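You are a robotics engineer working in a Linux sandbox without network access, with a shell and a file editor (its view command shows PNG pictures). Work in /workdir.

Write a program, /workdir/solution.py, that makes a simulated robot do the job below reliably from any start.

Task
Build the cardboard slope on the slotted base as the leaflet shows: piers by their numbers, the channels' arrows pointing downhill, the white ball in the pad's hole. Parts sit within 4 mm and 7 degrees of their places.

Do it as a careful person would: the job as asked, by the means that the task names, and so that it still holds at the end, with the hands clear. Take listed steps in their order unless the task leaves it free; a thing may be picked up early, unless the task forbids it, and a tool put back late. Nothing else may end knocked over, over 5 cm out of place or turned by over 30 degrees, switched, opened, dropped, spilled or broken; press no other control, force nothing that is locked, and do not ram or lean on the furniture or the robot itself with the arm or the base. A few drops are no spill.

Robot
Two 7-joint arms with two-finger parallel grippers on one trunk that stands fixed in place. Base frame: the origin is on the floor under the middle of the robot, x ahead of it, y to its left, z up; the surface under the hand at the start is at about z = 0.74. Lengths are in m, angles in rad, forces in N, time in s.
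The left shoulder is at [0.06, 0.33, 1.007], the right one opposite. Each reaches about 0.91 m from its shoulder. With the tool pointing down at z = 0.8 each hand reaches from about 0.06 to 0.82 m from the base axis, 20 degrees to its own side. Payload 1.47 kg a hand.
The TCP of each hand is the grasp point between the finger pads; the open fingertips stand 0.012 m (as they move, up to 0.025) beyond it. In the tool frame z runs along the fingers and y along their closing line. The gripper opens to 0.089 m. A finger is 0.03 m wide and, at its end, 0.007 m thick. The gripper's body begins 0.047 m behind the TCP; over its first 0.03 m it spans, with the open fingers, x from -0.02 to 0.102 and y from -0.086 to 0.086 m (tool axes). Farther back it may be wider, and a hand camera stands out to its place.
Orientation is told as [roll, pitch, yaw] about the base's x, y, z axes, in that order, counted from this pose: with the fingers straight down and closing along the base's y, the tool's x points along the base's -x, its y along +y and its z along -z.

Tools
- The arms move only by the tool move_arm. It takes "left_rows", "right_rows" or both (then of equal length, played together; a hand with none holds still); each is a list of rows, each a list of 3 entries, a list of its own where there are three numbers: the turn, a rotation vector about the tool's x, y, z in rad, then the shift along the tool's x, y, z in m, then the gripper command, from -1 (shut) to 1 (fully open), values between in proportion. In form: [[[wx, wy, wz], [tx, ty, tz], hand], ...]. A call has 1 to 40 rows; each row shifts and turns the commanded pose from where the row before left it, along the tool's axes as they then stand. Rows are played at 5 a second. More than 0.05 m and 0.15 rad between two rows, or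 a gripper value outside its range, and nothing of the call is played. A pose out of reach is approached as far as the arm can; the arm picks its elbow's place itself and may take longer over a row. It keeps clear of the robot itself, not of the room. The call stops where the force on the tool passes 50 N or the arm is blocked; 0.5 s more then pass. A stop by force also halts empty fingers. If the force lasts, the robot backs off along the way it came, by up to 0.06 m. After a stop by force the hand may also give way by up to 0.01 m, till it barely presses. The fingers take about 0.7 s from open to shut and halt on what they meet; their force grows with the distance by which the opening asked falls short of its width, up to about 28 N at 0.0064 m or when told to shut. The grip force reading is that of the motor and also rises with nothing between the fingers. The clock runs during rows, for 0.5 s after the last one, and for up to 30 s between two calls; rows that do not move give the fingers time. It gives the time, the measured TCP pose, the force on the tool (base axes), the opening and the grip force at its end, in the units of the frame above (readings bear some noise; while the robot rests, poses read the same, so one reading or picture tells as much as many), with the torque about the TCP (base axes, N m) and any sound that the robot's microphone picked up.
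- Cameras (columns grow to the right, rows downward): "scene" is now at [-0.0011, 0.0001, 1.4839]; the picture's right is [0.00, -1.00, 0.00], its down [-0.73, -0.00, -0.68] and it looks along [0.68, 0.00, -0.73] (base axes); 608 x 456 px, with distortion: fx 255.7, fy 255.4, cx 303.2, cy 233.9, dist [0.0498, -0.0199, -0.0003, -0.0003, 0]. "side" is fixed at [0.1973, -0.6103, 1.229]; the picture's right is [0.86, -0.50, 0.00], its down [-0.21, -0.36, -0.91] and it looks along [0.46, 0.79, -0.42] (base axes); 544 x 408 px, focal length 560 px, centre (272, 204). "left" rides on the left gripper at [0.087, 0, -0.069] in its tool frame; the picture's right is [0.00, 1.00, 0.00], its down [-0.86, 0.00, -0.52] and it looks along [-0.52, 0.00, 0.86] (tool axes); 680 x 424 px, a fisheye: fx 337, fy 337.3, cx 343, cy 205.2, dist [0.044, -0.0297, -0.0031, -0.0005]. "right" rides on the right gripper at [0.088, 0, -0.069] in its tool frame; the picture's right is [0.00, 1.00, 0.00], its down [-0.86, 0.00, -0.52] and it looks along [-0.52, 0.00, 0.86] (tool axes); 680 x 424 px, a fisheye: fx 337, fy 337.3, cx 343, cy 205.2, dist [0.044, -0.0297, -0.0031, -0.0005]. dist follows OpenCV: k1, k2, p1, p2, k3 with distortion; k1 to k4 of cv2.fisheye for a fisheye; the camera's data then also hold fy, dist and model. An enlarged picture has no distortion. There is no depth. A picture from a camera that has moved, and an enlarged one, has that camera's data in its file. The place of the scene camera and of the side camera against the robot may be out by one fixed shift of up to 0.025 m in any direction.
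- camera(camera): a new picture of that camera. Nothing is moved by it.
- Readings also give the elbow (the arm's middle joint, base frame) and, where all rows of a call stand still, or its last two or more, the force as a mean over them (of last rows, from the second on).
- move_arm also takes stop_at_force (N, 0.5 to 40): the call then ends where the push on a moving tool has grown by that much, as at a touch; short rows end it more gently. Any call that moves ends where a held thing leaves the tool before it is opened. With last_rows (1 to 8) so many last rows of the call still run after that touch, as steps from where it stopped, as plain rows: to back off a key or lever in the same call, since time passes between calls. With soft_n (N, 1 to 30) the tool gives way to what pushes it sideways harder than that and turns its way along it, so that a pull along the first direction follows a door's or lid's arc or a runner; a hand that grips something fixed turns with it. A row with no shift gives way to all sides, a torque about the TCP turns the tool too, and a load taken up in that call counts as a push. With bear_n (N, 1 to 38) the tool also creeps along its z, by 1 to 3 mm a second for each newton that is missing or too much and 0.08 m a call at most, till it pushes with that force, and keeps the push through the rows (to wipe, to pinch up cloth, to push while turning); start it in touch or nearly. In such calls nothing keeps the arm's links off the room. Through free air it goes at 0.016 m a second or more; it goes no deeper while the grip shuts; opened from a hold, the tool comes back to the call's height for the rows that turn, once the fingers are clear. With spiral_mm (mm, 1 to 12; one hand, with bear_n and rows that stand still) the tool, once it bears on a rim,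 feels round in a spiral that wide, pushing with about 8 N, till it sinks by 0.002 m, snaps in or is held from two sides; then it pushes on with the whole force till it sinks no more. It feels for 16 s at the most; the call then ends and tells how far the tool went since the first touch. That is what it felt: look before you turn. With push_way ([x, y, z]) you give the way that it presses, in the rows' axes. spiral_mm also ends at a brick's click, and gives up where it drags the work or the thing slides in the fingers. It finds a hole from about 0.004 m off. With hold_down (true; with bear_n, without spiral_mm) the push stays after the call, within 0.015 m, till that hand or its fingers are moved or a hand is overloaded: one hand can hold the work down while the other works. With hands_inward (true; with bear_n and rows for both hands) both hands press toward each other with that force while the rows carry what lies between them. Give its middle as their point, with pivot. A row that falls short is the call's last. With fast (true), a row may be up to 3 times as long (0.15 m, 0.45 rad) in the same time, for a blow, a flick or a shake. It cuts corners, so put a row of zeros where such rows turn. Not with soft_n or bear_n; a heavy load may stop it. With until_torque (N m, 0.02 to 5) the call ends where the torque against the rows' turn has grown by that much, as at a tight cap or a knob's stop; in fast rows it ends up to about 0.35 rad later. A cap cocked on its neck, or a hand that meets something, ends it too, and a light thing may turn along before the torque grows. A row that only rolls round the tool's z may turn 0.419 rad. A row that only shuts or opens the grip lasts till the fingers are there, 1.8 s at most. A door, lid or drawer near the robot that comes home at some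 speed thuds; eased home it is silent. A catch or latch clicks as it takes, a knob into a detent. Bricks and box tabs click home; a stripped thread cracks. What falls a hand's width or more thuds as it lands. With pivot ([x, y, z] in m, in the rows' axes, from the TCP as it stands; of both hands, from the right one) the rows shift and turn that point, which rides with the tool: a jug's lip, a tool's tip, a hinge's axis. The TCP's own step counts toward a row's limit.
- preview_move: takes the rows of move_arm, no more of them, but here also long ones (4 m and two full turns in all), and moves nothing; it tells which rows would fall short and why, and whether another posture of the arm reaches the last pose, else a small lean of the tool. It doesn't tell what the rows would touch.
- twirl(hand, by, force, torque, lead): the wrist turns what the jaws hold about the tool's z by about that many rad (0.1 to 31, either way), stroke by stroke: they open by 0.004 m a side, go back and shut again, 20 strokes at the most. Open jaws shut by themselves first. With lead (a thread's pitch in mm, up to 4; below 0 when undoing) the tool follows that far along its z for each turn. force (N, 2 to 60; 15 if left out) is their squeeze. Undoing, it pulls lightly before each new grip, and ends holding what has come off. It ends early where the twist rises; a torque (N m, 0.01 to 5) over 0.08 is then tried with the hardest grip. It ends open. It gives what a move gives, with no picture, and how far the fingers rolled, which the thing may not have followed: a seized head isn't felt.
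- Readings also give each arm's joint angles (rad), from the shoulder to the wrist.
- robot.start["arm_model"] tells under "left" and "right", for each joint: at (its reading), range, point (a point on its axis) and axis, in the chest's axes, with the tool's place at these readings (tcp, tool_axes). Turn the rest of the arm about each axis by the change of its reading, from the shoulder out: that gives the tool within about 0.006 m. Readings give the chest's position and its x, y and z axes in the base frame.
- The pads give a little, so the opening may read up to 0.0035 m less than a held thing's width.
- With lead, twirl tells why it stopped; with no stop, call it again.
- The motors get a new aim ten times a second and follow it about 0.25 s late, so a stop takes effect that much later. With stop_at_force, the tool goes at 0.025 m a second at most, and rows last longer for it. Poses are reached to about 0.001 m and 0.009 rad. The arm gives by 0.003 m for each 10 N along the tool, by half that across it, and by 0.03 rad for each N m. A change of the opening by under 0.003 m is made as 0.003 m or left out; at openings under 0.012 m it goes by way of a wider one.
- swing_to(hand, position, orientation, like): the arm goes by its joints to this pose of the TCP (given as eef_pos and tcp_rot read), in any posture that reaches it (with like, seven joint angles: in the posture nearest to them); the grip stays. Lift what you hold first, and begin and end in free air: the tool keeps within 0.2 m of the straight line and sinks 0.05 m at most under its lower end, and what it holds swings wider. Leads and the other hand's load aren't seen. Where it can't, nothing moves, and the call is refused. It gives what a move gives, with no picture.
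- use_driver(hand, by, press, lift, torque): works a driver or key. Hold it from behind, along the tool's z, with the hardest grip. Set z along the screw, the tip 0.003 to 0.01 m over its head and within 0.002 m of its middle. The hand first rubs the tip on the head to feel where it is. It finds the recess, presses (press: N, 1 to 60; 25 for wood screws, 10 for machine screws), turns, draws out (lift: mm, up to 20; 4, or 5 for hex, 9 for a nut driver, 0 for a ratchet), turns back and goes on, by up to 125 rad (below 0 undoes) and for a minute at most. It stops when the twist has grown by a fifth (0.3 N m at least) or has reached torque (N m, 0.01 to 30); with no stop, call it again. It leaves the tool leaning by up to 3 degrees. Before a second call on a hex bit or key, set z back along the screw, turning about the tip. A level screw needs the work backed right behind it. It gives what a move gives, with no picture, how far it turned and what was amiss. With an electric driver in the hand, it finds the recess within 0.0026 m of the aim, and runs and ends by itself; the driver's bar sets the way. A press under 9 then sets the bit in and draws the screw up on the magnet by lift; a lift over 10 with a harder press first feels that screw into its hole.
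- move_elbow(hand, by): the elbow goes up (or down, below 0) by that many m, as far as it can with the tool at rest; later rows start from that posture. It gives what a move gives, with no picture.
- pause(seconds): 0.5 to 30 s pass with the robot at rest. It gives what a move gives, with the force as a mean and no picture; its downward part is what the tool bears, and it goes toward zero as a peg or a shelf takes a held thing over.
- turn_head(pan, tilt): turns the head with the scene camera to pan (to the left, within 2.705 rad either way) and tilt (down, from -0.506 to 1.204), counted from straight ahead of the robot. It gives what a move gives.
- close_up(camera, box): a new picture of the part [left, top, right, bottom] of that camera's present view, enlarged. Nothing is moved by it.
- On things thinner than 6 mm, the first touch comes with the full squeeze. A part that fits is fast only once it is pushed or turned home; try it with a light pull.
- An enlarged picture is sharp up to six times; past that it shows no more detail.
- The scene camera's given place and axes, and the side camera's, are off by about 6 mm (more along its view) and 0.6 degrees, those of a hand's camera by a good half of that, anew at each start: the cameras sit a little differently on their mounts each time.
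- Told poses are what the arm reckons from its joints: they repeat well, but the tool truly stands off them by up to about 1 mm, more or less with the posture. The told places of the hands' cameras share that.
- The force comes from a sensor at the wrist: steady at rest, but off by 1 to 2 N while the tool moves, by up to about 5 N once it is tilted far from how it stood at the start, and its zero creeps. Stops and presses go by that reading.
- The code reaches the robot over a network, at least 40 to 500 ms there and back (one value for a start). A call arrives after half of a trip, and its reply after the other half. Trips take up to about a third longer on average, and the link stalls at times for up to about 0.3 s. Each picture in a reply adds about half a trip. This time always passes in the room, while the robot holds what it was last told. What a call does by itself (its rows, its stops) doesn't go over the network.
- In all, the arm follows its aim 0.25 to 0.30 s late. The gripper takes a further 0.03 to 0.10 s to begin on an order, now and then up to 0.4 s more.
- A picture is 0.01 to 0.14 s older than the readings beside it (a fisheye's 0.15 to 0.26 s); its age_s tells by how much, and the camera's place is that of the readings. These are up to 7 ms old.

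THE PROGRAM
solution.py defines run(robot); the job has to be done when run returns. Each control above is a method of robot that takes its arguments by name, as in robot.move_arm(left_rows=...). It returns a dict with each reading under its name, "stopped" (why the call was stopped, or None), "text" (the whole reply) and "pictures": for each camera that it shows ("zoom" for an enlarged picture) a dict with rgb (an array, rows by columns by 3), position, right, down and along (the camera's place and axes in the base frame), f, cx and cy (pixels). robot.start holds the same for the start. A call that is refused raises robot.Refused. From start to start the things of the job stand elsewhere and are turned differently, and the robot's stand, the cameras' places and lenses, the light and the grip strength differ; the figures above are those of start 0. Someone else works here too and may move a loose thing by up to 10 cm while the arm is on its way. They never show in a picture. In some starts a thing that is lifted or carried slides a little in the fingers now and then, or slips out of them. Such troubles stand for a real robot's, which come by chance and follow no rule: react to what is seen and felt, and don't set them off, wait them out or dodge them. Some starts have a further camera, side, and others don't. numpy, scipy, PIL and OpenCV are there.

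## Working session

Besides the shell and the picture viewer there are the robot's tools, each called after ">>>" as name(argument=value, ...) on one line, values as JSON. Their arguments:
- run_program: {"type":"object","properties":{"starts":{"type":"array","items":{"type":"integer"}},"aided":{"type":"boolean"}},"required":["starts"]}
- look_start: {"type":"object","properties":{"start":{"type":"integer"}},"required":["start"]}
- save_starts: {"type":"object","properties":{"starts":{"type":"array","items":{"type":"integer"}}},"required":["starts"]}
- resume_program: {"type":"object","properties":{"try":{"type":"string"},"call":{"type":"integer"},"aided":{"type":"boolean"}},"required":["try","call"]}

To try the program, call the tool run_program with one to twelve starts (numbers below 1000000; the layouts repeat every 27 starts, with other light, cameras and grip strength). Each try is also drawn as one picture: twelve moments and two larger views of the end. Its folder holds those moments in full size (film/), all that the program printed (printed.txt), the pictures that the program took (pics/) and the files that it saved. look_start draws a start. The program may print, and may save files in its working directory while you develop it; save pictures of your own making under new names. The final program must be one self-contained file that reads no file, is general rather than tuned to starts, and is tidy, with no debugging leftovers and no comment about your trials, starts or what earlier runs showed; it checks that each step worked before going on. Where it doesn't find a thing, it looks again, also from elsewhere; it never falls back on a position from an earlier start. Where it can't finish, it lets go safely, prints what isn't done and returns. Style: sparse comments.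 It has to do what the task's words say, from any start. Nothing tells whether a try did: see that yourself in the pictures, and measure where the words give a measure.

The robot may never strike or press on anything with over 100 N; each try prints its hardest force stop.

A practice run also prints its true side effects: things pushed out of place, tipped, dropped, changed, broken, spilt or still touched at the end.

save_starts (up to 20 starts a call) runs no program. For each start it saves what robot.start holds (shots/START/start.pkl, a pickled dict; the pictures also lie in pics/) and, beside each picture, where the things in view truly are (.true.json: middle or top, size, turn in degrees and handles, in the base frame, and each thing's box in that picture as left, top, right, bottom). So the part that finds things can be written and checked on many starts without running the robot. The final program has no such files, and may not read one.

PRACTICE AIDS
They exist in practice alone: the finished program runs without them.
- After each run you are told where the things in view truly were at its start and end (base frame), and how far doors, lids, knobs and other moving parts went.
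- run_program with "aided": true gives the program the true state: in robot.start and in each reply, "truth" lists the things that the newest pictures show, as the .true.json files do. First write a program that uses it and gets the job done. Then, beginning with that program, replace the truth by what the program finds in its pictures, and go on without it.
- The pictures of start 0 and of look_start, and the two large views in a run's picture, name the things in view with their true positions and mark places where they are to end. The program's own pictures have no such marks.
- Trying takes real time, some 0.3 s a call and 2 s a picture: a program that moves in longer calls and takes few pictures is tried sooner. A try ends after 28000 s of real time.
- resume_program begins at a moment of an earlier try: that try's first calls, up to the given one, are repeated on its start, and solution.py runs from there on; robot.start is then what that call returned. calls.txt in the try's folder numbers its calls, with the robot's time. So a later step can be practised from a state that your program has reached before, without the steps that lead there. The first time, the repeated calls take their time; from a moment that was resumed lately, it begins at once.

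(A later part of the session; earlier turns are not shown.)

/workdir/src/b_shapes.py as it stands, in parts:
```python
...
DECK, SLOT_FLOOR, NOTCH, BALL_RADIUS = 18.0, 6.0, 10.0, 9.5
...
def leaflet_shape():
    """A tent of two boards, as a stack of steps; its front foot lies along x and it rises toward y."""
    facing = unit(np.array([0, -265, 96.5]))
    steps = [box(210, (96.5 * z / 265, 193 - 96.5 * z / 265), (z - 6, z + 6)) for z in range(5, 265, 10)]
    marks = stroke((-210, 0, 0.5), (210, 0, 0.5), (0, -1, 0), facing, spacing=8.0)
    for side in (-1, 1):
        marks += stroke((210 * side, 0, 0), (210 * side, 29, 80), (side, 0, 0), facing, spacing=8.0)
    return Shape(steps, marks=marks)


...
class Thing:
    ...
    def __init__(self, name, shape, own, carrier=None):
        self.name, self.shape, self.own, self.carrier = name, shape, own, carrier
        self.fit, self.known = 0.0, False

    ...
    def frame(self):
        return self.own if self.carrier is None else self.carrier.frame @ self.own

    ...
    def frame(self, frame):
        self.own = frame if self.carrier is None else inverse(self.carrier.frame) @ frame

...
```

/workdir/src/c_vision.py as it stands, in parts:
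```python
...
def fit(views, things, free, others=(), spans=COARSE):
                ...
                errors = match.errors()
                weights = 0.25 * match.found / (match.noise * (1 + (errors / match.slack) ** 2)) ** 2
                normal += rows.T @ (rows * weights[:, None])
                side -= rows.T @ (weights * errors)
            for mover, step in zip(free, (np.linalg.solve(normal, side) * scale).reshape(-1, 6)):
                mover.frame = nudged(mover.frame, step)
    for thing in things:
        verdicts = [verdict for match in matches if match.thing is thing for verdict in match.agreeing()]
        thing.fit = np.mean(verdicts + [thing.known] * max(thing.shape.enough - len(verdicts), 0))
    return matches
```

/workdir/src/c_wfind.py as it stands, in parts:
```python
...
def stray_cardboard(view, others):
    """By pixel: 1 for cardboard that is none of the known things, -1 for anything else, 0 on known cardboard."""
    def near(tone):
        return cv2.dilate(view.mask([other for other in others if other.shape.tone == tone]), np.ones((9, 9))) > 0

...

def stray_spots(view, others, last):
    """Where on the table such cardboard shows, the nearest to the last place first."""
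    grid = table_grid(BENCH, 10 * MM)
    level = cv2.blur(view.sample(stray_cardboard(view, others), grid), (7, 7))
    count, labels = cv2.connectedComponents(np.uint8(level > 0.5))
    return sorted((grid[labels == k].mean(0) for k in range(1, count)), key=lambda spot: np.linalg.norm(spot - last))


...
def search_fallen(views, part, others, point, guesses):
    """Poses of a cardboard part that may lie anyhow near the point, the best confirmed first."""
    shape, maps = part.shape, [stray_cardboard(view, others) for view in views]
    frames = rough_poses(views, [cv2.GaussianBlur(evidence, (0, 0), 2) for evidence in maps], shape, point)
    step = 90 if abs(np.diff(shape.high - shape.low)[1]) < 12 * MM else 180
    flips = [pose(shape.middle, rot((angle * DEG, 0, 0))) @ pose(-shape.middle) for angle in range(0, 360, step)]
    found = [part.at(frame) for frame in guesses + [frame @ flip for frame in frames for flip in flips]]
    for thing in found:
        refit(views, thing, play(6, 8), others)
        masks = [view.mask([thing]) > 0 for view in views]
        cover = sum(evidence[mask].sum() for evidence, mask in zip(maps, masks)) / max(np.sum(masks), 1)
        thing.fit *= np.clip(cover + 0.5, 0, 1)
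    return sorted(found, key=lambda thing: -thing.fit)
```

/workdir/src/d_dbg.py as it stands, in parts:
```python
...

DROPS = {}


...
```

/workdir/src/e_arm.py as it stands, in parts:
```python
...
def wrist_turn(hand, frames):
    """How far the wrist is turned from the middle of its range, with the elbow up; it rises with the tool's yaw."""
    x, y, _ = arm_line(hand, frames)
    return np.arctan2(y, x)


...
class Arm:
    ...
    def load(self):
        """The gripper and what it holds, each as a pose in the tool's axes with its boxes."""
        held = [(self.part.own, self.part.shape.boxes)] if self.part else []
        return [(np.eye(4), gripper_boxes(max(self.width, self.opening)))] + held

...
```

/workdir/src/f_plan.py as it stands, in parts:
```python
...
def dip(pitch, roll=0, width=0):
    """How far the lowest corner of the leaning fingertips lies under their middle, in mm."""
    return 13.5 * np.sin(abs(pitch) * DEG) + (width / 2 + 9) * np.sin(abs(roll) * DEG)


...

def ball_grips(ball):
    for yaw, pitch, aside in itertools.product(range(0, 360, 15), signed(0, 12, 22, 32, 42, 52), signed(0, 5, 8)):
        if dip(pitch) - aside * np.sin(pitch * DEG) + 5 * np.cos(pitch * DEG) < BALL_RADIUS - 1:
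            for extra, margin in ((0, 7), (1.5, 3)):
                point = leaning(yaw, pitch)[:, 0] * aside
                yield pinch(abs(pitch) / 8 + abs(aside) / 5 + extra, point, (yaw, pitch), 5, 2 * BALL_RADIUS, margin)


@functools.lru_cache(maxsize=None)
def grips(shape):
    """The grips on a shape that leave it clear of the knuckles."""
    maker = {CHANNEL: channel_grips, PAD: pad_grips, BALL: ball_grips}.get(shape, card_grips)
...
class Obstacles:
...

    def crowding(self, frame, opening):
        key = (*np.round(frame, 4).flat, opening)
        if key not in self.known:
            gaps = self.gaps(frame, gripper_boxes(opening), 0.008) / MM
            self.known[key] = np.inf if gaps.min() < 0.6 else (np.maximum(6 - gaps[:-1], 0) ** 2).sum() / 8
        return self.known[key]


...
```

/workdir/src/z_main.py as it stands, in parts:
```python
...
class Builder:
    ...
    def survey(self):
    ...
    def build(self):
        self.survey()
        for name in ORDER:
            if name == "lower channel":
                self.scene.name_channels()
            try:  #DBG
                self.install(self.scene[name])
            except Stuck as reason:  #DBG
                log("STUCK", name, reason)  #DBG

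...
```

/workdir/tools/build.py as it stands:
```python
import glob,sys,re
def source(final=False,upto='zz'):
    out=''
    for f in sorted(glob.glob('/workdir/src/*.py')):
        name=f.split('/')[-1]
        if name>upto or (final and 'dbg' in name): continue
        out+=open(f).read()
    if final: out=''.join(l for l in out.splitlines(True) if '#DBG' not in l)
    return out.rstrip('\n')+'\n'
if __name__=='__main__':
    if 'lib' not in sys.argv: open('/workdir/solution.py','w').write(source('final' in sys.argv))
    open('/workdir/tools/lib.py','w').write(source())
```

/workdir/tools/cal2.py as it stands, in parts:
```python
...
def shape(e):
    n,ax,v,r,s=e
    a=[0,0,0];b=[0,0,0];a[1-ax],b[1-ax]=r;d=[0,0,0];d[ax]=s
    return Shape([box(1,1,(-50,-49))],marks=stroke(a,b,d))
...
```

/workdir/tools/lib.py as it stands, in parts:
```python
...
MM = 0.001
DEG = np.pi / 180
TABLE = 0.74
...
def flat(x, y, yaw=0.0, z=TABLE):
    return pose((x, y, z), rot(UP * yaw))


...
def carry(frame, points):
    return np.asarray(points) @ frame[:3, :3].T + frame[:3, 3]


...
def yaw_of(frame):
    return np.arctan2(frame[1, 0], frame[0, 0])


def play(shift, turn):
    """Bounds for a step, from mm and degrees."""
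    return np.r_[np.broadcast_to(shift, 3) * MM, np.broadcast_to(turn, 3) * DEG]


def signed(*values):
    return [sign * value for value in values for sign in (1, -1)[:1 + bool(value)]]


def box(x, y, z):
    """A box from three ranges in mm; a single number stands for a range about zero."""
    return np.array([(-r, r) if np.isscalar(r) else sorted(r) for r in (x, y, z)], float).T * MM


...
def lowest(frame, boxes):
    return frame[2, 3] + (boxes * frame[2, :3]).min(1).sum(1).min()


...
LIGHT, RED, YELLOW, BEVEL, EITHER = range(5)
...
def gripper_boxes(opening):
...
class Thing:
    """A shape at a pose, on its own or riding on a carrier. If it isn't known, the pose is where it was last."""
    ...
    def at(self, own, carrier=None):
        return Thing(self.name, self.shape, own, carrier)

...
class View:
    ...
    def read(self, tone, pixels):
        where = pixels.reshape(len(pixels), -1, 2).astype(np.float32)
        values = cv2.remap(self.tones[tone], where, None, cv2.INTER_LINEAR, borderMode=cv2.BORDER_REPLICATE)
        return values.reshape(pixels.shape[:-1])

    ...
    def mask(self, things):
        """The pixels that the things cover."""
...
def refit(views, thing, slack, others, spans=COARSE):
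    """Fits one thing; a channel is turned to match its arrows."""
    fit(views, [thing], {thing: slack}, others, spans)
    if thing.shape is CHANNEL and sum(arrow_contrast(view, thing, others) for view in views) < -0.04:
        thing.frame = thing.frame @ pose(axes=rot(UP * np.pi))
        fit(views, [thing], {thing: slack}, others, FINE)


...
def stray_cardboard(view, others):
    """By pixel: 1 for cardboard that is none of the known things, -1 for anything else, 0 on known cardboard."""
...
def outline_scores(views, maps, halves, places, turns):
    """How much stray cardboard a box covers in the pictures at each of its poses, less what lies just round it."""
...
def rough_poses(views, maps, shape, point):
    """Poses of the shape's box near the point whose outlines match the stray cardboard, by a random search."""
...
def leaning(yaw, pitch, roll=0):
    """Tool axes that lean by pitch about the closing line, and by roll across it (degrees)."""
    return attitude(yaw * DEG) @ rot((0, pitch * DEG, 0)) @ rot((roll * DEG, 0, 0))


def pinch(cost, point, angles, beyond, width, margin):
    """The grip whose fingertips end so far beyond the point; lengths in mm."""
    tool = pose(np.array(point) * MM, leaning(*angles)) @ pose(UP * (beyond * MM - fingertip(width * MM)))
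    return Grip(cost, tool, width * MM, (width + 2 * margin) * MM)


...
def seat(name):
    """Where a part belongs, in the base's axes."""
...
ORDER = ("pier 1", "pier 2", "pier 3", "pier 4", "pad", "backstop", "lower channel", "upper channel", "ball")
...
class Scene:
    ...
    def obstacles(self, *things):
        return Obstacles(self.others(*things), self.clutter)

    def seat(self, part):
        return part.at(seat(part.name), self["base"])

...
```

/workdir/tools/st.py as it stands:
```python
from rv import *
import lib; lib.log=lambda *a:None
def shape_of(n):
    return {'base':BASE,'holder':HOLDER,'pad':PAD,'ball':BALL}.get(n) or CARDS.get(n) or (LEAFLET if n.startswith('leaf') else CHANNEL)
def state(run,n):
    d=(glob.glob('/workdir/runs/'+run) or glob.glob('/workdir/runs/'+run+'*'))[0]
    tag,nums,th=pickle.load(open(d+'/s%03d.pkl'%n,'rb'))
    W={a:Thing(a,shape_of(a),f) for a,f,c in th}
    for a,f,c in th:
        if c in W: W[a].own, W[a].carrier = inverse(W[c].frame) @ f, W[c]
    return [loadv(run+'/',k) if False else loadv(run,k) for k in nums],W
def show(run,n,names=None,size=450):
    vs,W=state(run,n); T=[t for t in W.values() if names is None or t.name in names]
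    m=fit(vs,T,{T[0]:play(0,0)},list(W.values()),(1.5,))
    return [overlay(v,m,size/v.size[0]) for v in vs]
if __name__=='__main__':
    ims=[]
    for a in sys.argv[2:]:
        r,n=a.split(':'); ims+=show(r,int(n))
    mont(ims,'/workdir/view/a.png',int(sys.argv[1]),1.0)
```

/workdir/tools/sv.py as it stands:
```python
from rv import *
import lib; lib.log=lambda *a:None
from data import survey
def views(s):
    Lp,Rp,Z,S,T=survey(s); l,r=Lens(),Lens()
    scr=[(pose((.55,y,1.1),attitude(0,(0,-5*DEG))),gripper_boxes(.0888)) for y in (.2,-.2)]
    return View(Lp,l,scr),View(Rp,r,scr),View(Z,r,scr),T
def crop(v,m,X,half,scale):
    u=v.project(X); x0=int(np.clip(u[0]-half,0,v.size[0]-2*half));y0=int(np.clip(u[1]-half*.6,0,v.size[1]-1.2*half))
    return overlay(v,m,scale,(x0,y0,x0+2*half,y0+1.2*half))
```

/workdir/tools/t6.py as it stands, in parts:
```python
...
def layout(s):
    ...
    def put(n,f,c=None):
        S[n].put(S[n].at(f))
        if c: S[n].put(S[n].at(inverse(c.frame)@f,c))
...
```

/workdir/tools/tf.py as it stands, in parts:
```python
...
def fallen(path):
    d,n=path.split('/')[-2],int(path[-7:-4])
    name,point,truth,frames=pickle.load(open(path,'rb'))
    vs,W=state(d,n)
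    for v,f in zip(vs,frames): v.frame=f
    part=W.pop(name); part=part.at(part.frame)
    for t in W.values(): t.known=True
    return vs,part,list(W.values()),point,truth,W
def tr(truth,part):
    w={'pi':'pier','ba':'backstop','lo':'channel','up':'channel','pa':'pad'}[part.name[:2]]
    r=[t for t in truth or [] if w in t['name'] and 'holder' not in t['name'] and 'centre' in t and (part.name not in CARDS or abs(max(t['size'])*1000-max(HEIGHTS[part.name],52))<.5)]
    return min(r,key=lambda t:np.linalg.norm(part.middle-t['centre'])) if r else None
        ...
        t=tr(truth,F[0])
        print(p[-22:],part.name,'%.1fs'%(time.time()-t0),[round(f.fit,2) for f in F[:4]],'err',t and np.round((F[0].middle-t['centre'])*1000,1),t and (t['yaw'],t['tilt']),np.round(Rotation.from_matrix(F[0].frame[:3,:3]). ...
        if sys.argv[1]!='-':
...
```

View /workdir/view/a.png

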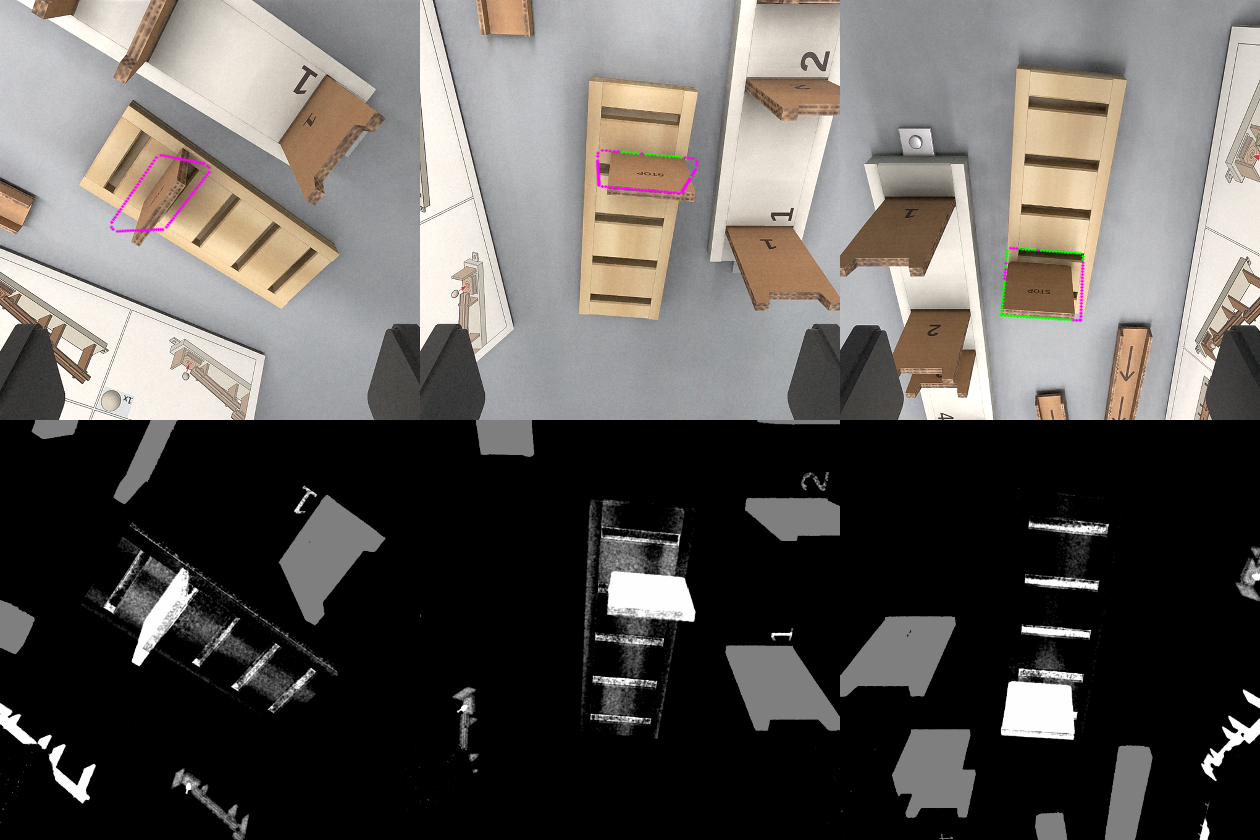

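```bash
cd /workdir/tools; cat > t12.py <<'E'
from tf import *
vs,part,others,point,truth,W=fallen('../runs/019_start1/f061.pkl')
t=tr(truth,part); print(t, point)
true=flat(*t['centre'][:2],t['yaw']*DEG,t['foot_top_z'][0])
maps=[cv2.GaussianBlur(stray_cardboard(v,others),(0,0),2) for v in vs]
sh=part.shape; halves=sh.high-sh.middle
fr=rough_poses(vs,maps,sh,point)+[true]
P=np.array([carry(f,sh.middle) for f in fr]);T=np.array([f[:3,:3] for f in fr])
print(P*1000,outline_scores(vs,maps,halves,P,T), T[:,2])
p=part.at(true); refit(vs,p,play(6,8),others); print(p.fit,p.middle)
for v in vs:
    mh=(v.mask([W['holder']])>0)&~(v.mask([p])>0); mc=cv2.erode(v.mask([p]),np.ones((7,7)))>0
    for m in (mh,mc): print(np.percentile(v.tones[RED][m],[10,50,90,97]),np.percentile(v.tones[YELLOW][m],[10,50,90]),np.percentile((v.tones[RED]-0.4*v.tones[YELLOW])[m],[3,10,50,90,97]))
E
sed -i '1a np.set_printoptions(precision=3,suppress=True,linewidth=200)' t12.py; python t12.py
```

```text
{'name': 'card backstop', 'centre': [0.648, 0.241, 0.788], 'size': [0.006, 0.052, 0.06], 'yaw': -95.0, 'tilt': 0, 'foot_top_z': [0.758, 0.818]} [0.659 0.287 0.76 ]
[[645.328 228.54  778.805]
 [647.117 233.583 783.663]
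 [650.251 242.714 786.571]
 [648.    241.    788.   ]] [2.657 2.533 2.401 1.563] [[ 1.    -0.016 -0.003]
 [ 0.753  0.657  0.035]
 [ 0.797  0.106  0.595]
 [ 0.     0.     1.   ]]
0.6557971014492754 [0.648 0.24  0.788]
[0.077 0.092 0.112 0.124] [0.128 0.149 0.172] [0.017 0.022 0.032 0.048 0.055]
[0.127 0.156 0.17  0.175] [0.121 0.157 0.175] [0.069 0.074 0.092 0.104 0.109]
[0.078 0.094 0.114 0.126] [0.133 0.153 0.173] [0.017 0.022 0.033 0.048 0.055]
[0.134 0.171 0.179 0.183] [0.127 0.182 0.195] [0.075 0.083 0.097 0.107 0.111]
[0.071 0.084 0.114 0.149] [0.117 0.137 0.176] [0.019 0.022 0.029 0.044 0.061]
[0.148 0.173 0.184 0.19 ] [0.143 0.203 0.219] [0.074 0.08  0.092 0.103 0.108]
```

```bash
cd /workdir/tools; cat > t13.py <<'E'
from tf import *
np.set_printoptions(precision=3,suppress=True,linewidth=200)
for d in sorted(glob.glob('/workdir/runs/01[89]_*')):
    run=d.split('/')[-1]
    if run=='019_start8': continue
    got={}
    for s in sorted(glob.glob(d+'/s*.pkl')):
        tag,nums,th=pickle.load(open(s,'rb'))
        if not any(a=='holder' for a,_,_ in th): continue
        vs,W=state(run,nums[0])
        for v in vs:
            if v.hand in got: continue
            cards=[t for t in W.values() if t.shape.tone==RED]
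            g=np.zeros(v.size[::-1],np.uint8)
            for f,b in v.screens:
                g|=v.mask([Thing('g',type('S',(),{'corners':np.array([list(itertools.product(*x.T)) for x in b[:12]])}),f)])
            g=cv2.dilate(g,np.ones((21,21)))>0
            mc=(cv2.erode(v.mask(cards),np.ones((11,11)))>0)&~g; mh=(cv2.erode(v.mask([W['holder']]),np.ones((11,11)))>0)&~g&(cv2.dilate(v.mask(cards),np.ones((15,15)))==0)
            if mh.sum()<1500 or mc.sum()<1500: continue
            o=''
            for k in (0,0.4,0.6):
                b=v.tones[RED]-k*v.tones[YELLOW]
                o+=' | %s %s'%(np.round(np.percentile(b[mh],[50,92])*1000).astype(int),np.round(np.percentile(b[mc],[8,50])*1000).astype(int))
            got[v.hand]=o
        if len(got)==2: break
    for h,o in got.items(): print(run[-7:],h[0],o)
E
python t13.py
```

```text
_start0 l  | [ 90 104] [111 177] | [33 44] [57 89] | [ 5 15] [27 47]
_start0 r  | [ 78 101] [122 169] | [18 31] [66 85] | [-12   0] [26 43]
start26 l  | [ 94 110] [112 165] | [36 50] [64 93] | [ 7 22] [38 57]
start26 r  | [ 89 106] [105 171] | [29 42] [44 94] | [-1 13] [16 56]
_start4 r  | [ 78 108] [111 142] | [22 49] [67 84] | [-2 21] [41 56]
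_start4 l  | [ 93 116] [111 161] | [34 51] [56 87] | [ 5 22] [22 51]
_start1 r  | [ 90 102] [127 148] | [30 36] [77 87] | [-1  5] [47 57]
_start1 l  | [ 97 115] [112 164] | [38 54] [60 92] | [ 9 26] [29 57]
start10 l  | [ 96 114] [107 158] | [37 52] [60 89] | [ 7 23] [32 56]
start10 r  | [85 95] [152 162] | [28 35] [81 89] | [-1 10] [45 53]
start11 r  | [ 91 172] [121 147] | [33 94] [77 88] | [ 5 56] [51 60]
start11 l  | [ 99 115] [122 159] | [41 55] [71 96] | [12 26] [43 61]
start12 l  | [ 98 118] [113 170] | [37 50] [59 91] | [ 7 19] [26 54]
start12 r  | [ 87 101] [113 166] | [25 33] [50 90] | [-6  2] [20 52]
start13 l  | [ 99 123] [115 173] | [38 57] [57 92] | [ 7 28] [22 54]
start13 r  | [ 91 107] [139 172] | [29 37] [78 93] | [-2  8] [40 53]
_start2 r  | [ 90 170] [116 140] | [30 97] [70 77] | [ 1 59] [39 47]
_start2 l  | [ 92 107] [104 151] | [35 49] [58 88] | [ 6 22] [33 55]
_start3 r  | [ 98 175] [124 151] | [32 97] [75 86] | [ 0 59] [44 55]
_start3 l  | [112 153] [122 178] | [44 65] [ 71 104] | [10 31] [41 67]
_start5 l  | [ 97 115] [114 168] | [34 50] [58 89] | [ 3 19] [24 51]
_start5 r  | [ 88 101] [137 164] | [24 32] [73 87] | [-7  1] [36 49]
_start6 l  | [ 94 108] [109 160] | [37 52] [61 89] | [ 9 25] [33 56]
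_start6 r  | [ 96 105] [152 165] | [32 42] [75 88] | [-1 11] [36 49]
_start7 l  | [ 99 118] [116 166] | [40 52] [64 91] | [10 23] [33 53]
_start7 r  | [ 93 105] [111 168] | [29 43] [57 90] | [-3 14] [26 50]
_start9 l  | [ 95 111] [116 170] | [39 54] [58 90] | [11 29] [20 52]
_start9 r  | [ 90 107] [106 165] | [27 39] [43 87] | [-4  9] [15 49]
```

```bash
cd /workdir; python - <<'E'
W='src/c_wfind.py'
s=open(W).read(); a=s.index("    def near(tone):"); b=s.index("\n\ndef stray_spots")
s=s[:a]+'''    known = cv2.dilate(view.mask([other for other in others if other.shape.tone == RED]), np.ones((9, 9)))
    evidence = np.clip((view.tones[RED] - 0.4 * view.tones[YELLOW] - 0.06) / 0.014, -1, 1)
    return np.float32(np.where(known, np.minimum(evidence, 0), evidence))
'''+s[b:]
open(W,'w').write(s)
E
python tools/build.py; cd tools; sed -i 's/\[round(f.fit,2) for f in F\[:4\]\]/np.round([f.fit for f in F[:4]],2)/' tf.py; python tf.py - ../runs/01[89]*/f[0-9]*.pkl
```

```text
ns/018_start0/f029.pkl pier 2 1.0s [0.98 0.97 0.77 0.77] err [1.  2.  0.1] (-91.0, 110) [110.   0. -92.]
ns/018_start0/f051.pkl pier 3 1.4s [0.94 0.93 0.93 0.74] err [0.6 1.4 0.6] (-84.0, 58) [ -7. -56. -85.]
ns/018_start0/f057.pkl pier 3 1.4s [0.91 0.91 0.9  0.7 ] err [0.5 1.4 0.7] (-84.0, 58) [ -6. -57. -85.]
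ns/018_start0/f063.pkl pier 3 1.4s [0.91 0.91 0.91 0.9 ] err [0.5 1.5 0.7] (-84.0, 58) [ 6. 58. 95.]
ns/018_start0/f069.pkl pier 3 1.4s [0.93 0.93 0.93 0.93] err [0.5 1.3 0.6] (-84.0, 58) [ -6. -57. -85.]
ns/018_start0/f075.pkl pier 3 1.4s [0.91 0.91 0.91 0.91] err [0.5 1.4 0.7] (-84.0, 58) [ -6. -57. -85.]
ns/018_start0/f081.pkl pier 3 1.4s [0.93 0.93 0.93 0.69] err [0.5 1.4 0.7] (-84.0, 58) [ -6. -57. -85.]
ns/018_start0/f087.pkl pier 3 1.3s [0.93 0.93 0.93 0.93] err [0.5 1.4 0.6] (-84.0, 58) [ -6. -57. -85.]
ns/018_start0/f093.pkl pier 3 1.4s [0.93 0.92 0.92 0.92] err [0.5 1.3 0.6] (-84.0, 58) [ -6. -57. -85.]
ns/018_start0/f099.pkl pier 3 1.4s [0.93 0.93 0.68 0.67] err [0.5 1.4 0.7] (-84.0, 58) [ -6. -57. -85.]
ns/018_start0/f136.pkl lower channel 3.0s [0.82 0.82 0.65 0.64] err [0.2 1.9 0.3] (-90.0, 0) [  1.   0. -90.]
ns/018_start0/f145.pkl lower channel 2.5s [0.84 0.84 0.83 0.66] err [ 0.5  1.7 -0.4] (-90.0, 1) [  1.  -0. -91.]
ns/018_start0/f155.pkl lower channel 2.6s [0.83 0.83 0.62 0.61] err [0.2 1.3 0.2] (-90.0, 0) [  1.   0. -91.]
ns/018_start0/f165.pkl lower channel 2.6s [0.84 0.84 0.65 0.6 ] err [ 0.3  1.7 -0. ] (-90.0, 0) [  1.   0. -90.]
ns/018_start0/f175.pkl lower channel 2.2s [0.83 0.83 0.66 0.66] err [ 0.5  1.5 -0.1] (-90.0, 0) [  1.   0. -90.]
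ns/018_start0/f184.pkl lower channel 3.0s [0.84 0.84 0.84 0.67] err [0.7 1.9 0.2] (-90.0, 0) [  1.   0. -90.]
ns/018_start0/f194.pkl lower channel 2.9s [0.82 0.82 0.82 0.56] err [ 0.8  1.2 -0.1] (-90.0, 0) [  1.  -0. -90.]
ns/018_start0/f209.pkl upper channel 2.7s [0.77 0.77 0.77 0.6 ] err [1.5 1.6 0.7] (-90.0, 8) [  1.   8. -90.]
s/018_start26/f085.pkl upper channel 2.9s [0.88 0.88 0.87 0.79] err [ 0.3 -0.2  2.7] (-87.0, 0) [  9.   1. -86.]
ns/019_start1/f061.pkl backstop 1.4s [0.66 0.66 0.34 0.33] err [-0.4 -1.5  0.2] (-95.0, 0) [ -0.  -0. -95.]
ns/019_start1/f064.pkl backstop 1.2s [0.23 0.22 0.21 0.2 ] err [163.9  -9.1   0.1] (-95.0, 0) [179.  18. 159.]
ns/019_start1/f070.pkl backstop 1.2s [0.16 0.15 0.14 0.13] err [172.8 -14.5  -9.5] (-95.0, 0) [-14. -24. -28.]
ns/019_start1/f074.pkl backstop 1.3s [0.11 0.08 0.04 0.  ] err [ 169.5 -523.9  -29. ] (-95.0, 0) [-169.  -31.  -13.]
s/019_start10/f035.pkl pier 3 1.4s [0.56 0.56 0.46 0.44] err [ 0.6 -2.1 -0.4] (-93.0, 12) [-12.  -1. -93.]
ns/019_start8/f037.pkl pier 1 1.0s [0.69 0.69 0.52 0.52] err [ 1.4 -1.8  0.1] (-73.0, 90) [ 90.  -1. -74.]
ns/019_start8/f061.pkl pier 1 1.2s [0.71 0.71 0.55 0.18] err [ 1.4 -1.3  0.2] (-70.0, 90) [-90.   0. 109.]
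ns/019_start8/f071.pkl pier 1 1.3s [0.7  0.7  0.49 0.14] err [ 1.8 -1.2  0.2] (-72.0, 90) [-90.   0. 108.]
ns/019_start8/f095.pkl pier 1 1.3s [0.68 0.68 0.49 0.17] err [ 1.6 -1.6  0.3] (-72.0, 90) [ 90.  -1. -73.]
ns/019_start8/f119.pkl pier 1 1.3s [0.67 0.67 0.54 0.46] err [ 1.9 -1.6  0.3] (-77.0, 90) [-90.   0. 103.]
ns/019_start8/f183.pkl pad 1.3s [0.77 0.77 0.76 0.74] err [-0.2  2.9  1. ] (91.0, 5) [-176.   -0.    2.]
```

```bash
cd /workdir; python - <<'E'
def sub(path,a,b,n=1):
    s=open(path).read(); assert s.count(a)>=1,(path,a); open(path,'w').write(s.replace(a,b) if n==0 else s.replace(a,b,n))
V,W='src/c_vision.py','src/c_wfind.py'
sub(V,"""        thing.fit = np.mean(verdicts""","""        thing.support = sum(verdicts)
        thing.fit = np.mean(verdicts""")
sub('src/b_shapes.py',"self.fit, self.known = 0.0, False","self.fit, self.support, self.known = 0.0, 0, False")
sub(W,"""        thing.fit *= np.clip(cover + 0.5, 0, 1)
    return sorted(found, key=lambda thing: -thing.fit)""","""        thing.fit *= np.clip(cover + 0.5, 0, 1)
    return sorted(found, key=lambda thing: -thing.fit * thing.support)""")
E
python tools/build.py; cd tools; python tf.py - ../runs/019*/f[0-9]*.pkl ../runs/018_start0/f029.pkl ../runs/018_start0/f051.pkl ../runs/018_start26/f085.pkl | cut -c1-150; cat > t14.py <<'E'
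from t6 import *
S=layout(24); vs=survey(24)
for n in ('ball','leaflet 1','leaflet 2','base'): print(n,np.round(S[n].frame[:3,3]*1000),yaw_of(S[n].frame)/DEG)
print([ (t['name'],t['centre']) for t in vs[4] if np.linalg.norm(np.array(t['centre'])-S['ball'].middle)<0.2])
E
python t14.py; ls ../runs/*start24/ ../runs/*start24/pics | head -30
```

```text
ns/019_start1/f061.pkl backstop 1.5s [0.66 0.66 0.34 0.33] err [-0.4 -1.5  0.2] (-95.0, 0) [ -0.  -0. -95.]
ns/019_start1/f064.pkl backstop 1.4s [0.23 0.15 0.19 0.22] err [163.9  -9.1   0.1] (-95.0, 0) [179.  18. 159.]
ns/019_start1/f070.pkl backstop 1.4s [0.09 0.08 0.1  0.1 ] err [164.  -10.7  13.9] (-95.0, 0) [-40. -49. -36.]
ns/019_start1/f074.pkl backstop 1.4s [0.11 0.08 0.04 0.  ] err [ 169.5 -523.9  -29. ] (-95.0, 0) [-169.  -31.  -13.]
s/019_start10/f035.pkl pier 3 1.5s [0.56 0.56 0.46 0.4 ] err [ 0.6 -2.1 -0.4] (-93.0, 12) [-12.  -1. -93.]
ns/019_start8/f037.pkl pier 1 1.2s [0.69 0.69 0.52 0.52] err [ 1.4 -1.8  0.1] (-73.0, 90) [ 90.  -1. -74.]
ns/019_start8/f061.pkl pier 1 1.2s [0.71 0.71 0.55 0.18] err [ 1.4 -1.3  0.2] (-70.0, 90) [-90.   0. 109.]
ns/019_start8/f071.pkl pier 1 1.2s [0.7  0.7  0.49 0.14] err [ 1.8 -1.2  0.2] (-72.0, 90) [-90.   0. 108.]
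ns/019_start8/f095.pkl pier 1 1.3s [0.68 0.68 0.49 0.17] err [ 1.6 -1.6  0.3] (-72.0, 90) [ 90.  -1. -73.]
ns/019_start8/f119.pkl pier 1 1.3s [0.67 0.67 0.54 0.46] err [ 1.9 -1.6  0.3] (-77.0, 90) [-90.   0. 103.]
ns/019_start8/f183.pkl pad 1.2s [0.74 0.74 0.56 0.77] err [-0.3  2.8  1. ] (91.0, 5) [  -4.   -1. -178.]
ns/018_start0/f029.pkl pier 2 1.1s [0.98 0.97 0.77 0.77] err [1.  2.  0.1] (-91.0, 110) [110.   0. -92.]
ns/018_start0/f051.pkl pier 3 1.5s [0.94 0.93 0.93 0.74] err [0.6 1.4 0.6] (-84.0, 58) [ -7. -56. -85.]
s/018_start26/f085.pkl upper channel 3.1s [0.88 0.88 0.87 0.79] err [ 0.3 -0.2  2.7] (-87.0, 0) [  9.   1. -86.]
ball [ 848. -276.  750.] 0.0
leaflet 1 [ 793. -541.  740.] -90.11326489414341
leaflet 2 [790. -21. 738.] -92.70398269360903
base [557.  32. 747.] -89.69592926614752
[('card channel', [0.726, -0.138, 0.749]), ('ball rest', [0.724, -0.265, 0.745]), ('catch dish', [0.714, -0.385, 0.748]), ('white ball', [0.848, -0.276, 0.749])]
../runs/011_start24/:
calls.txt
film
film.png
log.txt
pics
printed.txt
solution.py
truth.json

../runs/011_start24/pics:
000_left.json
000_left.png
000_right.json
000_right.png
000_scene.json
000_scene.png
000_side.json
000_side.png
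006_left.json
006_left.png
007_right.json
007_right.png
008_zoom.json
008_zoom.png
012_zoom.json
012_zoom.png
```

>>> look_start(start=24)

```text
time: 0.0
left_eef_pos: [0.4149, 0.2059, 1.0482]
left_tcp_rot: [0.0, 0.0, 0.002]
left_ft_force: [0.0, 0.0, 0.0]
left_moment: [0.0, 0.0, 0.0]
left_grip_width: 0.0889
left_grasp_force: 0.1
left_joint angles: [0.663, -0.367, -0.274, 2.157, -0.099, 1.339, -2.71]
left_elbow: [0.023, 0.377, 1.299]
right_eef_pos: [0.3455, -0.6105, 1.0141]
right_tcp_rot: [0.0, 0.0, 0.0]
right_ft_force: [0.0, 0.0, 0.0]
right_moment: [0.0, 0.0, 0.0]
right_grip_width: 0.0889
right_grasp_force: 0.1
right_joint angles: [-0.717, -0.258, -0.054, 2.173, -0.014, 1.227, 2.377]
right_elbow: [0.0401, -0.3159, 1.3039]
chest position: [0.0001, 0.0, 1.0071]
chest axes: [[1.0, 0.0004, 0.0], [-0.0004, 1.0, 0.0], [0.0, 0.0, 1.0]]
head pan, tilt: [0.0, 0.688]
pictures: runs/020_start24/pics/000_scene.png, runs/020_start24/pics/000_right.png, runs/020_start24/pics/000_left.png, runs/020_start24/pics/000_side.png
```

```bash
cd /workdir; python - <<'E'
import cv2,numpy as np
a=[cv2.imread('runs/020_start24/pics/000_side.png'),cv2.imread('runs/011_start24/pics/007_right.png'),cv2.imread('runs/020_start24/pics/000_scene.png')]
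a=[cv2.resize(x,(int(x.shape[1]*480/x.shape[0]),480)) for x in a]
cv2.imwrite('view/a.png',np.hstack(a))
E
```

```text
(no output)
```

View /workdir/view/a.png

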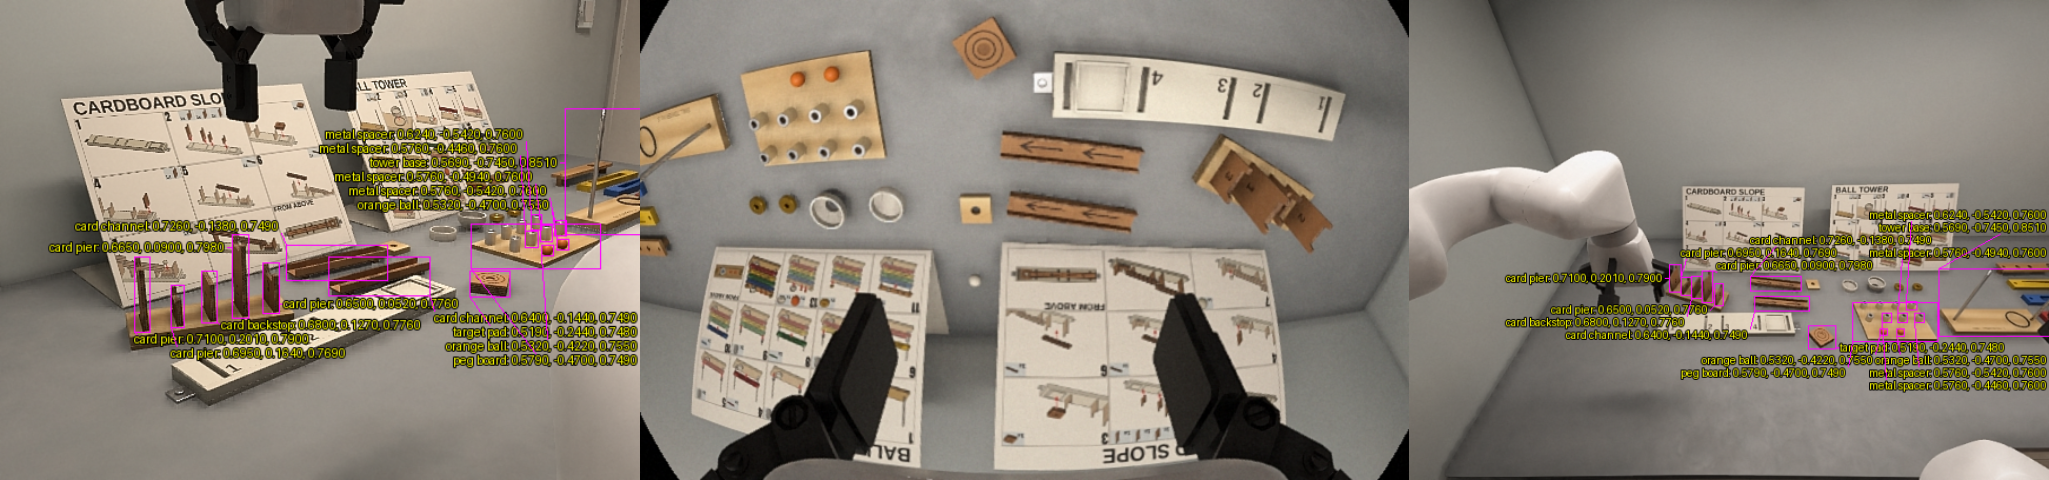

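```bash
cd /workdir/tools; cat > t15.py <<'E'
from t6 import *
np.set_printoptions(precision=1,suppress=True,linewidth=200)
S=layout(24); ball=S['ball']
for n in ORDER[:-1]: S[n].put(S.seat(S[n]))
ob=S.obstacles(ball); R=[]
print([t.name for t in S.others(ball)])
for beyond in (5,3):
 for yaw,pitch,roll,aside in itertools.product(list(range(-40,45,10))+list(range(140,225,10)),signed(45,52,56,60,64),signed(0,8,15),signed(3,5,7,9)):
    g=pinch(0,leaning(yaw,pitch,roll)[:,0]*aside,(yaw,pitch,roll),beyond,19,3)
    f=ball.frame@g.tool
    if f[0,2]<0.3 or lowest(f,gripper_boxes(g.opening))<TABLE+0.6*MM: continue
    gaps=ob.gaps(f,gripper_boxes(g.opening),0.01)/MM
    R.append((gaps[:-1].min(),beyond,yaw,pitch,roll,aside,gaps[-1],gaps[:-1].argmin(),wrist_turn('right',f)))
R.sort(reverse=True)
for b in (5,3):
  for pm in (52,56,60,64):
    for r in [r for r in R if r[1]==b and abs(r[3])==pm][:2]: print(np.array(r))
E
python t15.py
```

```text
['base', 'holder', 'leaflet 1', 'leaflet 2', 'pad', 'lower channel', 'upper channel', 'pier 1', 'pier 2', 'pier 3', 'pier 4', 'backstop']
[ -5.9   5.  190.   52.    0.    7.    1.3   2.    0.3]
[ -6.3   5.  190.   52.   -8.    9.    1.2   3.   -0.1]
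[ -4.    5.  180.   56.    8.    9.    1.2   2.    0.2]
[ -6.    5.  180.   56.    0.    7.    1.    3.   -0.2]
[ -4.1   5.  190.   60.    0.    7.    0.8   2.    0.4]
[ -4.5   5.  180.   60.    8.    9.    1.2   2.    0.3]
[ -4.4   5.  190.   64.    0.    9.    2.4   2.    0.6]
[ -4.9   5.  190.   64.    0.    7.    0.6   2.    0.6]
[ -5.   3. 170.  52.  15.   9.   1.   3.   0.]
[ -5.2   3.  190.   52.    0.    9.    4.1   2.    0.3]
[ -2.8   3.  180.   56.    8.    7.    0.6   2.    0.2]
[ -3.9   3.  200.   56.  -15.    9.    1.    3.    0.1]
[ -2.3   3.  170.   60.   15.    9.    1.   12.    0.1]
[ -2.5   3.  180.   60.    8.    9.    2.2   2.    0.3]
[ -2.9   3.  190.   64.    0.    9.    3.3   2.    0.6]
[ -2.9   3.  190.   64.    0.    7.    1.5   2.    0.6]
```

```bash
cd /workdir; python - <<'E'
def sub(path,a,b,n=1):
    s=open(path).read(); assert s.count(a)>=1,(path,a); open(path,'w').write(s.replace(a,b) if n==0 else s.replace(a,b,n))
P,B,M,D='src/f_plan.py','src/b_shapes.py','src/z_main.py','src/d_dbg.py'
s=open(P).read(); a=s.index("def ball_grips"); b=s.index("\n\n@functools")
s=s[:a]+'''def ball_grips(ball):
    """With a leaning hand, the ball sits toward the fingertips' lower corner."""
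    for yaw, pitch, (extra, beyond, margin) in itertools.product(range(0, 360, 10), signed(0, 12, 22, 32, 42, 52, 60),
                                                                 ((0, 5, 7), (1.5, 5, 3), (8, 3, 2.5))):
        excess = dip(pitch) + beyond * np.cos(pitch * DEG) - (BALL_RADIUS - 1.5)
        aside = excess / np.sin(pitch * DEG) if excess > 0 else 0
        point = leaning(yaw, pitch)[:, 0] * aside
        yield pinch(abs(pitch) / 8 + abs(aside) / 5 + extra, point, (yaw, pitch), beyond, 2 * BALL_RADIUS, margin)
'''+s[b:]
open(P,'w').write(s)
sub(P,'''    def crowding(self, frame, opening):
''','''    def crowding(self, frame, opening):
        """The cost of having the gripper there. It may brush what is beside it only as a last resort."""
''')
sub(P,"""            self.known[key] = np.inf if gaps.min() < 0.6 else (np.maximum(6 - gaps[:-1], 0) ** 2).sum() / 8
""","""            costs = np.maximum(6 - gaps, 0) ** 2 / 8 + (gaps < 0.6) * (60 - 10 * gaps)
            self.known[key] = np.inf if gaps.min() < -4 or gaps[-1] < 0.6 else costs[:-1].sum()
""")
sub(B,"box(210, (96.5 * z / 265, 193 - 96.5 * z / 265), (z - 6, z + 6)) for z in range(5, 265, 10)","box(210, (96.5 * z / 265, 193 - 96.5 * z / 265), (z - 12, z)) for z in range(10, 265, 10)")
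sub(M,"""            try:  #DBG
""","""            if name in SKIP: continue  #DBG
            try:  #DBG
""")
sub(D,"DROPS = {}","DROPS = {}\nSKIP = ()")
E
python tools/build.py; cd tools; python t6.py 4 12 18 19 21 23 24 26 | sed 's/p1.*bp/ bp/'; cd ..; sed -i 's/^SKIP = .*/SKIP = ("pier 1", "pier 2", "pier 3", "pier 4", "backstop", "lower channel", "upper channel")/' src/d_dbg.py; python tools/build.py
```

```text
4  bp:L6 w6 l20/20 ll:R3 w30 l8/16 ul:R0 w30 l0/8 bl:R10 w19 l42/0 2.9s
12  bp:L3 w6 l10/10 ll:R8 w30 l24/32 ul:R1 w30 l0/8 bl:R13 w19 l32/0 1.2s
18  bp:L1 w6 l0/0 ll:R0 w30 l0/8 ul:R5 w30 l16/24 bl:R10 w19 l42/0 0.3s
19  bp:L1 w6 l0/0 ll:R3 w30 l8/16 ul:L4 w30 l0/8 bl:R8 w19 l32/0 1.0s
21  bp:R7 w6 l28/28 ll:R0 w30 l0/8 ul:R3 w30 l0/8 bl:R9 w19 l32/0 0.3s
23  bp:L2 w6 l10/10 ll:R4 w30 l8/16 ul:R1 w30 l0/8 bl:R10 w19 l42/0 0.3s
24  bp:L3 w6 l10/10 ll:R1 w30 l0/8 ul:R2 w30 l8/16 bl:R192 w19 l60/0 23.1s
26  bp:L20 w52 l40/40 ll:R0 w30 l0/8 ul:R32 w32 l24/30 bl:R6 w19 l22/0 0.9s
```

>>> run_program(starts=[24], aided=true)

```text
start 24: the program ran to its end; ended at 181 s after 73 calls; force stops 0; side effects: none; picture: runs/021_start24/film.png
truly, at the start (base frame, m): card pier middle [0.665, 0.09, 0.798], turned -112.0 degrees; card pier middle [0.71, 0.201, 0.79], turned -112.0 degrees; card pier middle [0.65, 0.052, 0.776], turned -112.0 degrees; card pier middle [0.695, 0.164, 0.769], turned -112.0 degrees; card backstop middle [0.68, 0.127, 0.776], turned -112.0 degrees; card channel middle [0.64, -0.144, 0.749], turned -96.0 degrees; card channel middle [0.726, -0.138, 0.749], turned -99.0 degrees; target pad middle [0.519, -0.244, 0.748], turned -151.0 degrees; orange ball middle [0.532, -0.47, 0.755], turned 90.0 degrees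; metal spacer middle [0.576, -0.542, 0.76], turned -90.0 degrees; metal spacer middle [0.576, -0.494, 0.76], turned -90.0 degrees; tower base middle [0.569, -0.745, 0.851], turned -90.0 degrees; orange ball middle [0.532, -0.422, 0.755], turned 90.0 degrees; metal spacer middle [0.576, -0.446, 0.76], turned -90.0 degrees; metal spacer middle [0.624, -0.542, 0.76], turned -90.0 degrees; peg board middle [0.579, -0.47, 0.749], turned -90.0 degrees
truly, at the end (base frame, m): card pier middle [0.665, 0.09, 0.798], turned -112.0 degrees; card pier middle [0.71, 0.201, 0.79], turned -112.0 degrees; card pier middle [0.65, 0.052, 0.776], turned -112.0 degrees; card pier middle [0.695, 0.164, 0.769], turned -112.0 degrees; card backstop middle [0.68, 0.127, 0.776], turned -112.0 degrees; card channel middle [0.64, -0.144, 0.749], turned -96.0 degrees; card channel middle [0.726, -0.138, 0.749], turned -99.0 degrees; target pad middle [0.559, -0.118, 0.766], turned -180.0 degrees; white ball middle [0.559, -0.118, 0.781], turned 171.0 degrees; metal spacer middle [0.576, -0.398, 0.76], turned -90.0 degrees; metal spacer middle [0.624, -0.398, 0.76], turned -90.0 degrees; orange ball middle [0.532, -0.422, 0.755], turned 90.0 degrees; metal spacer middle [0.576, -0.446, 0.76], turned -90.0 degrees; metal spacer middle [0.624, -0.446, 0.76], turned -90.0 degrees; orange ball middle [0.532, -0.47, 0.755], turned 90.0 degrees; metal spacer middle [0.576, -0.494, 0.76], turned -90.0 degrees
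```

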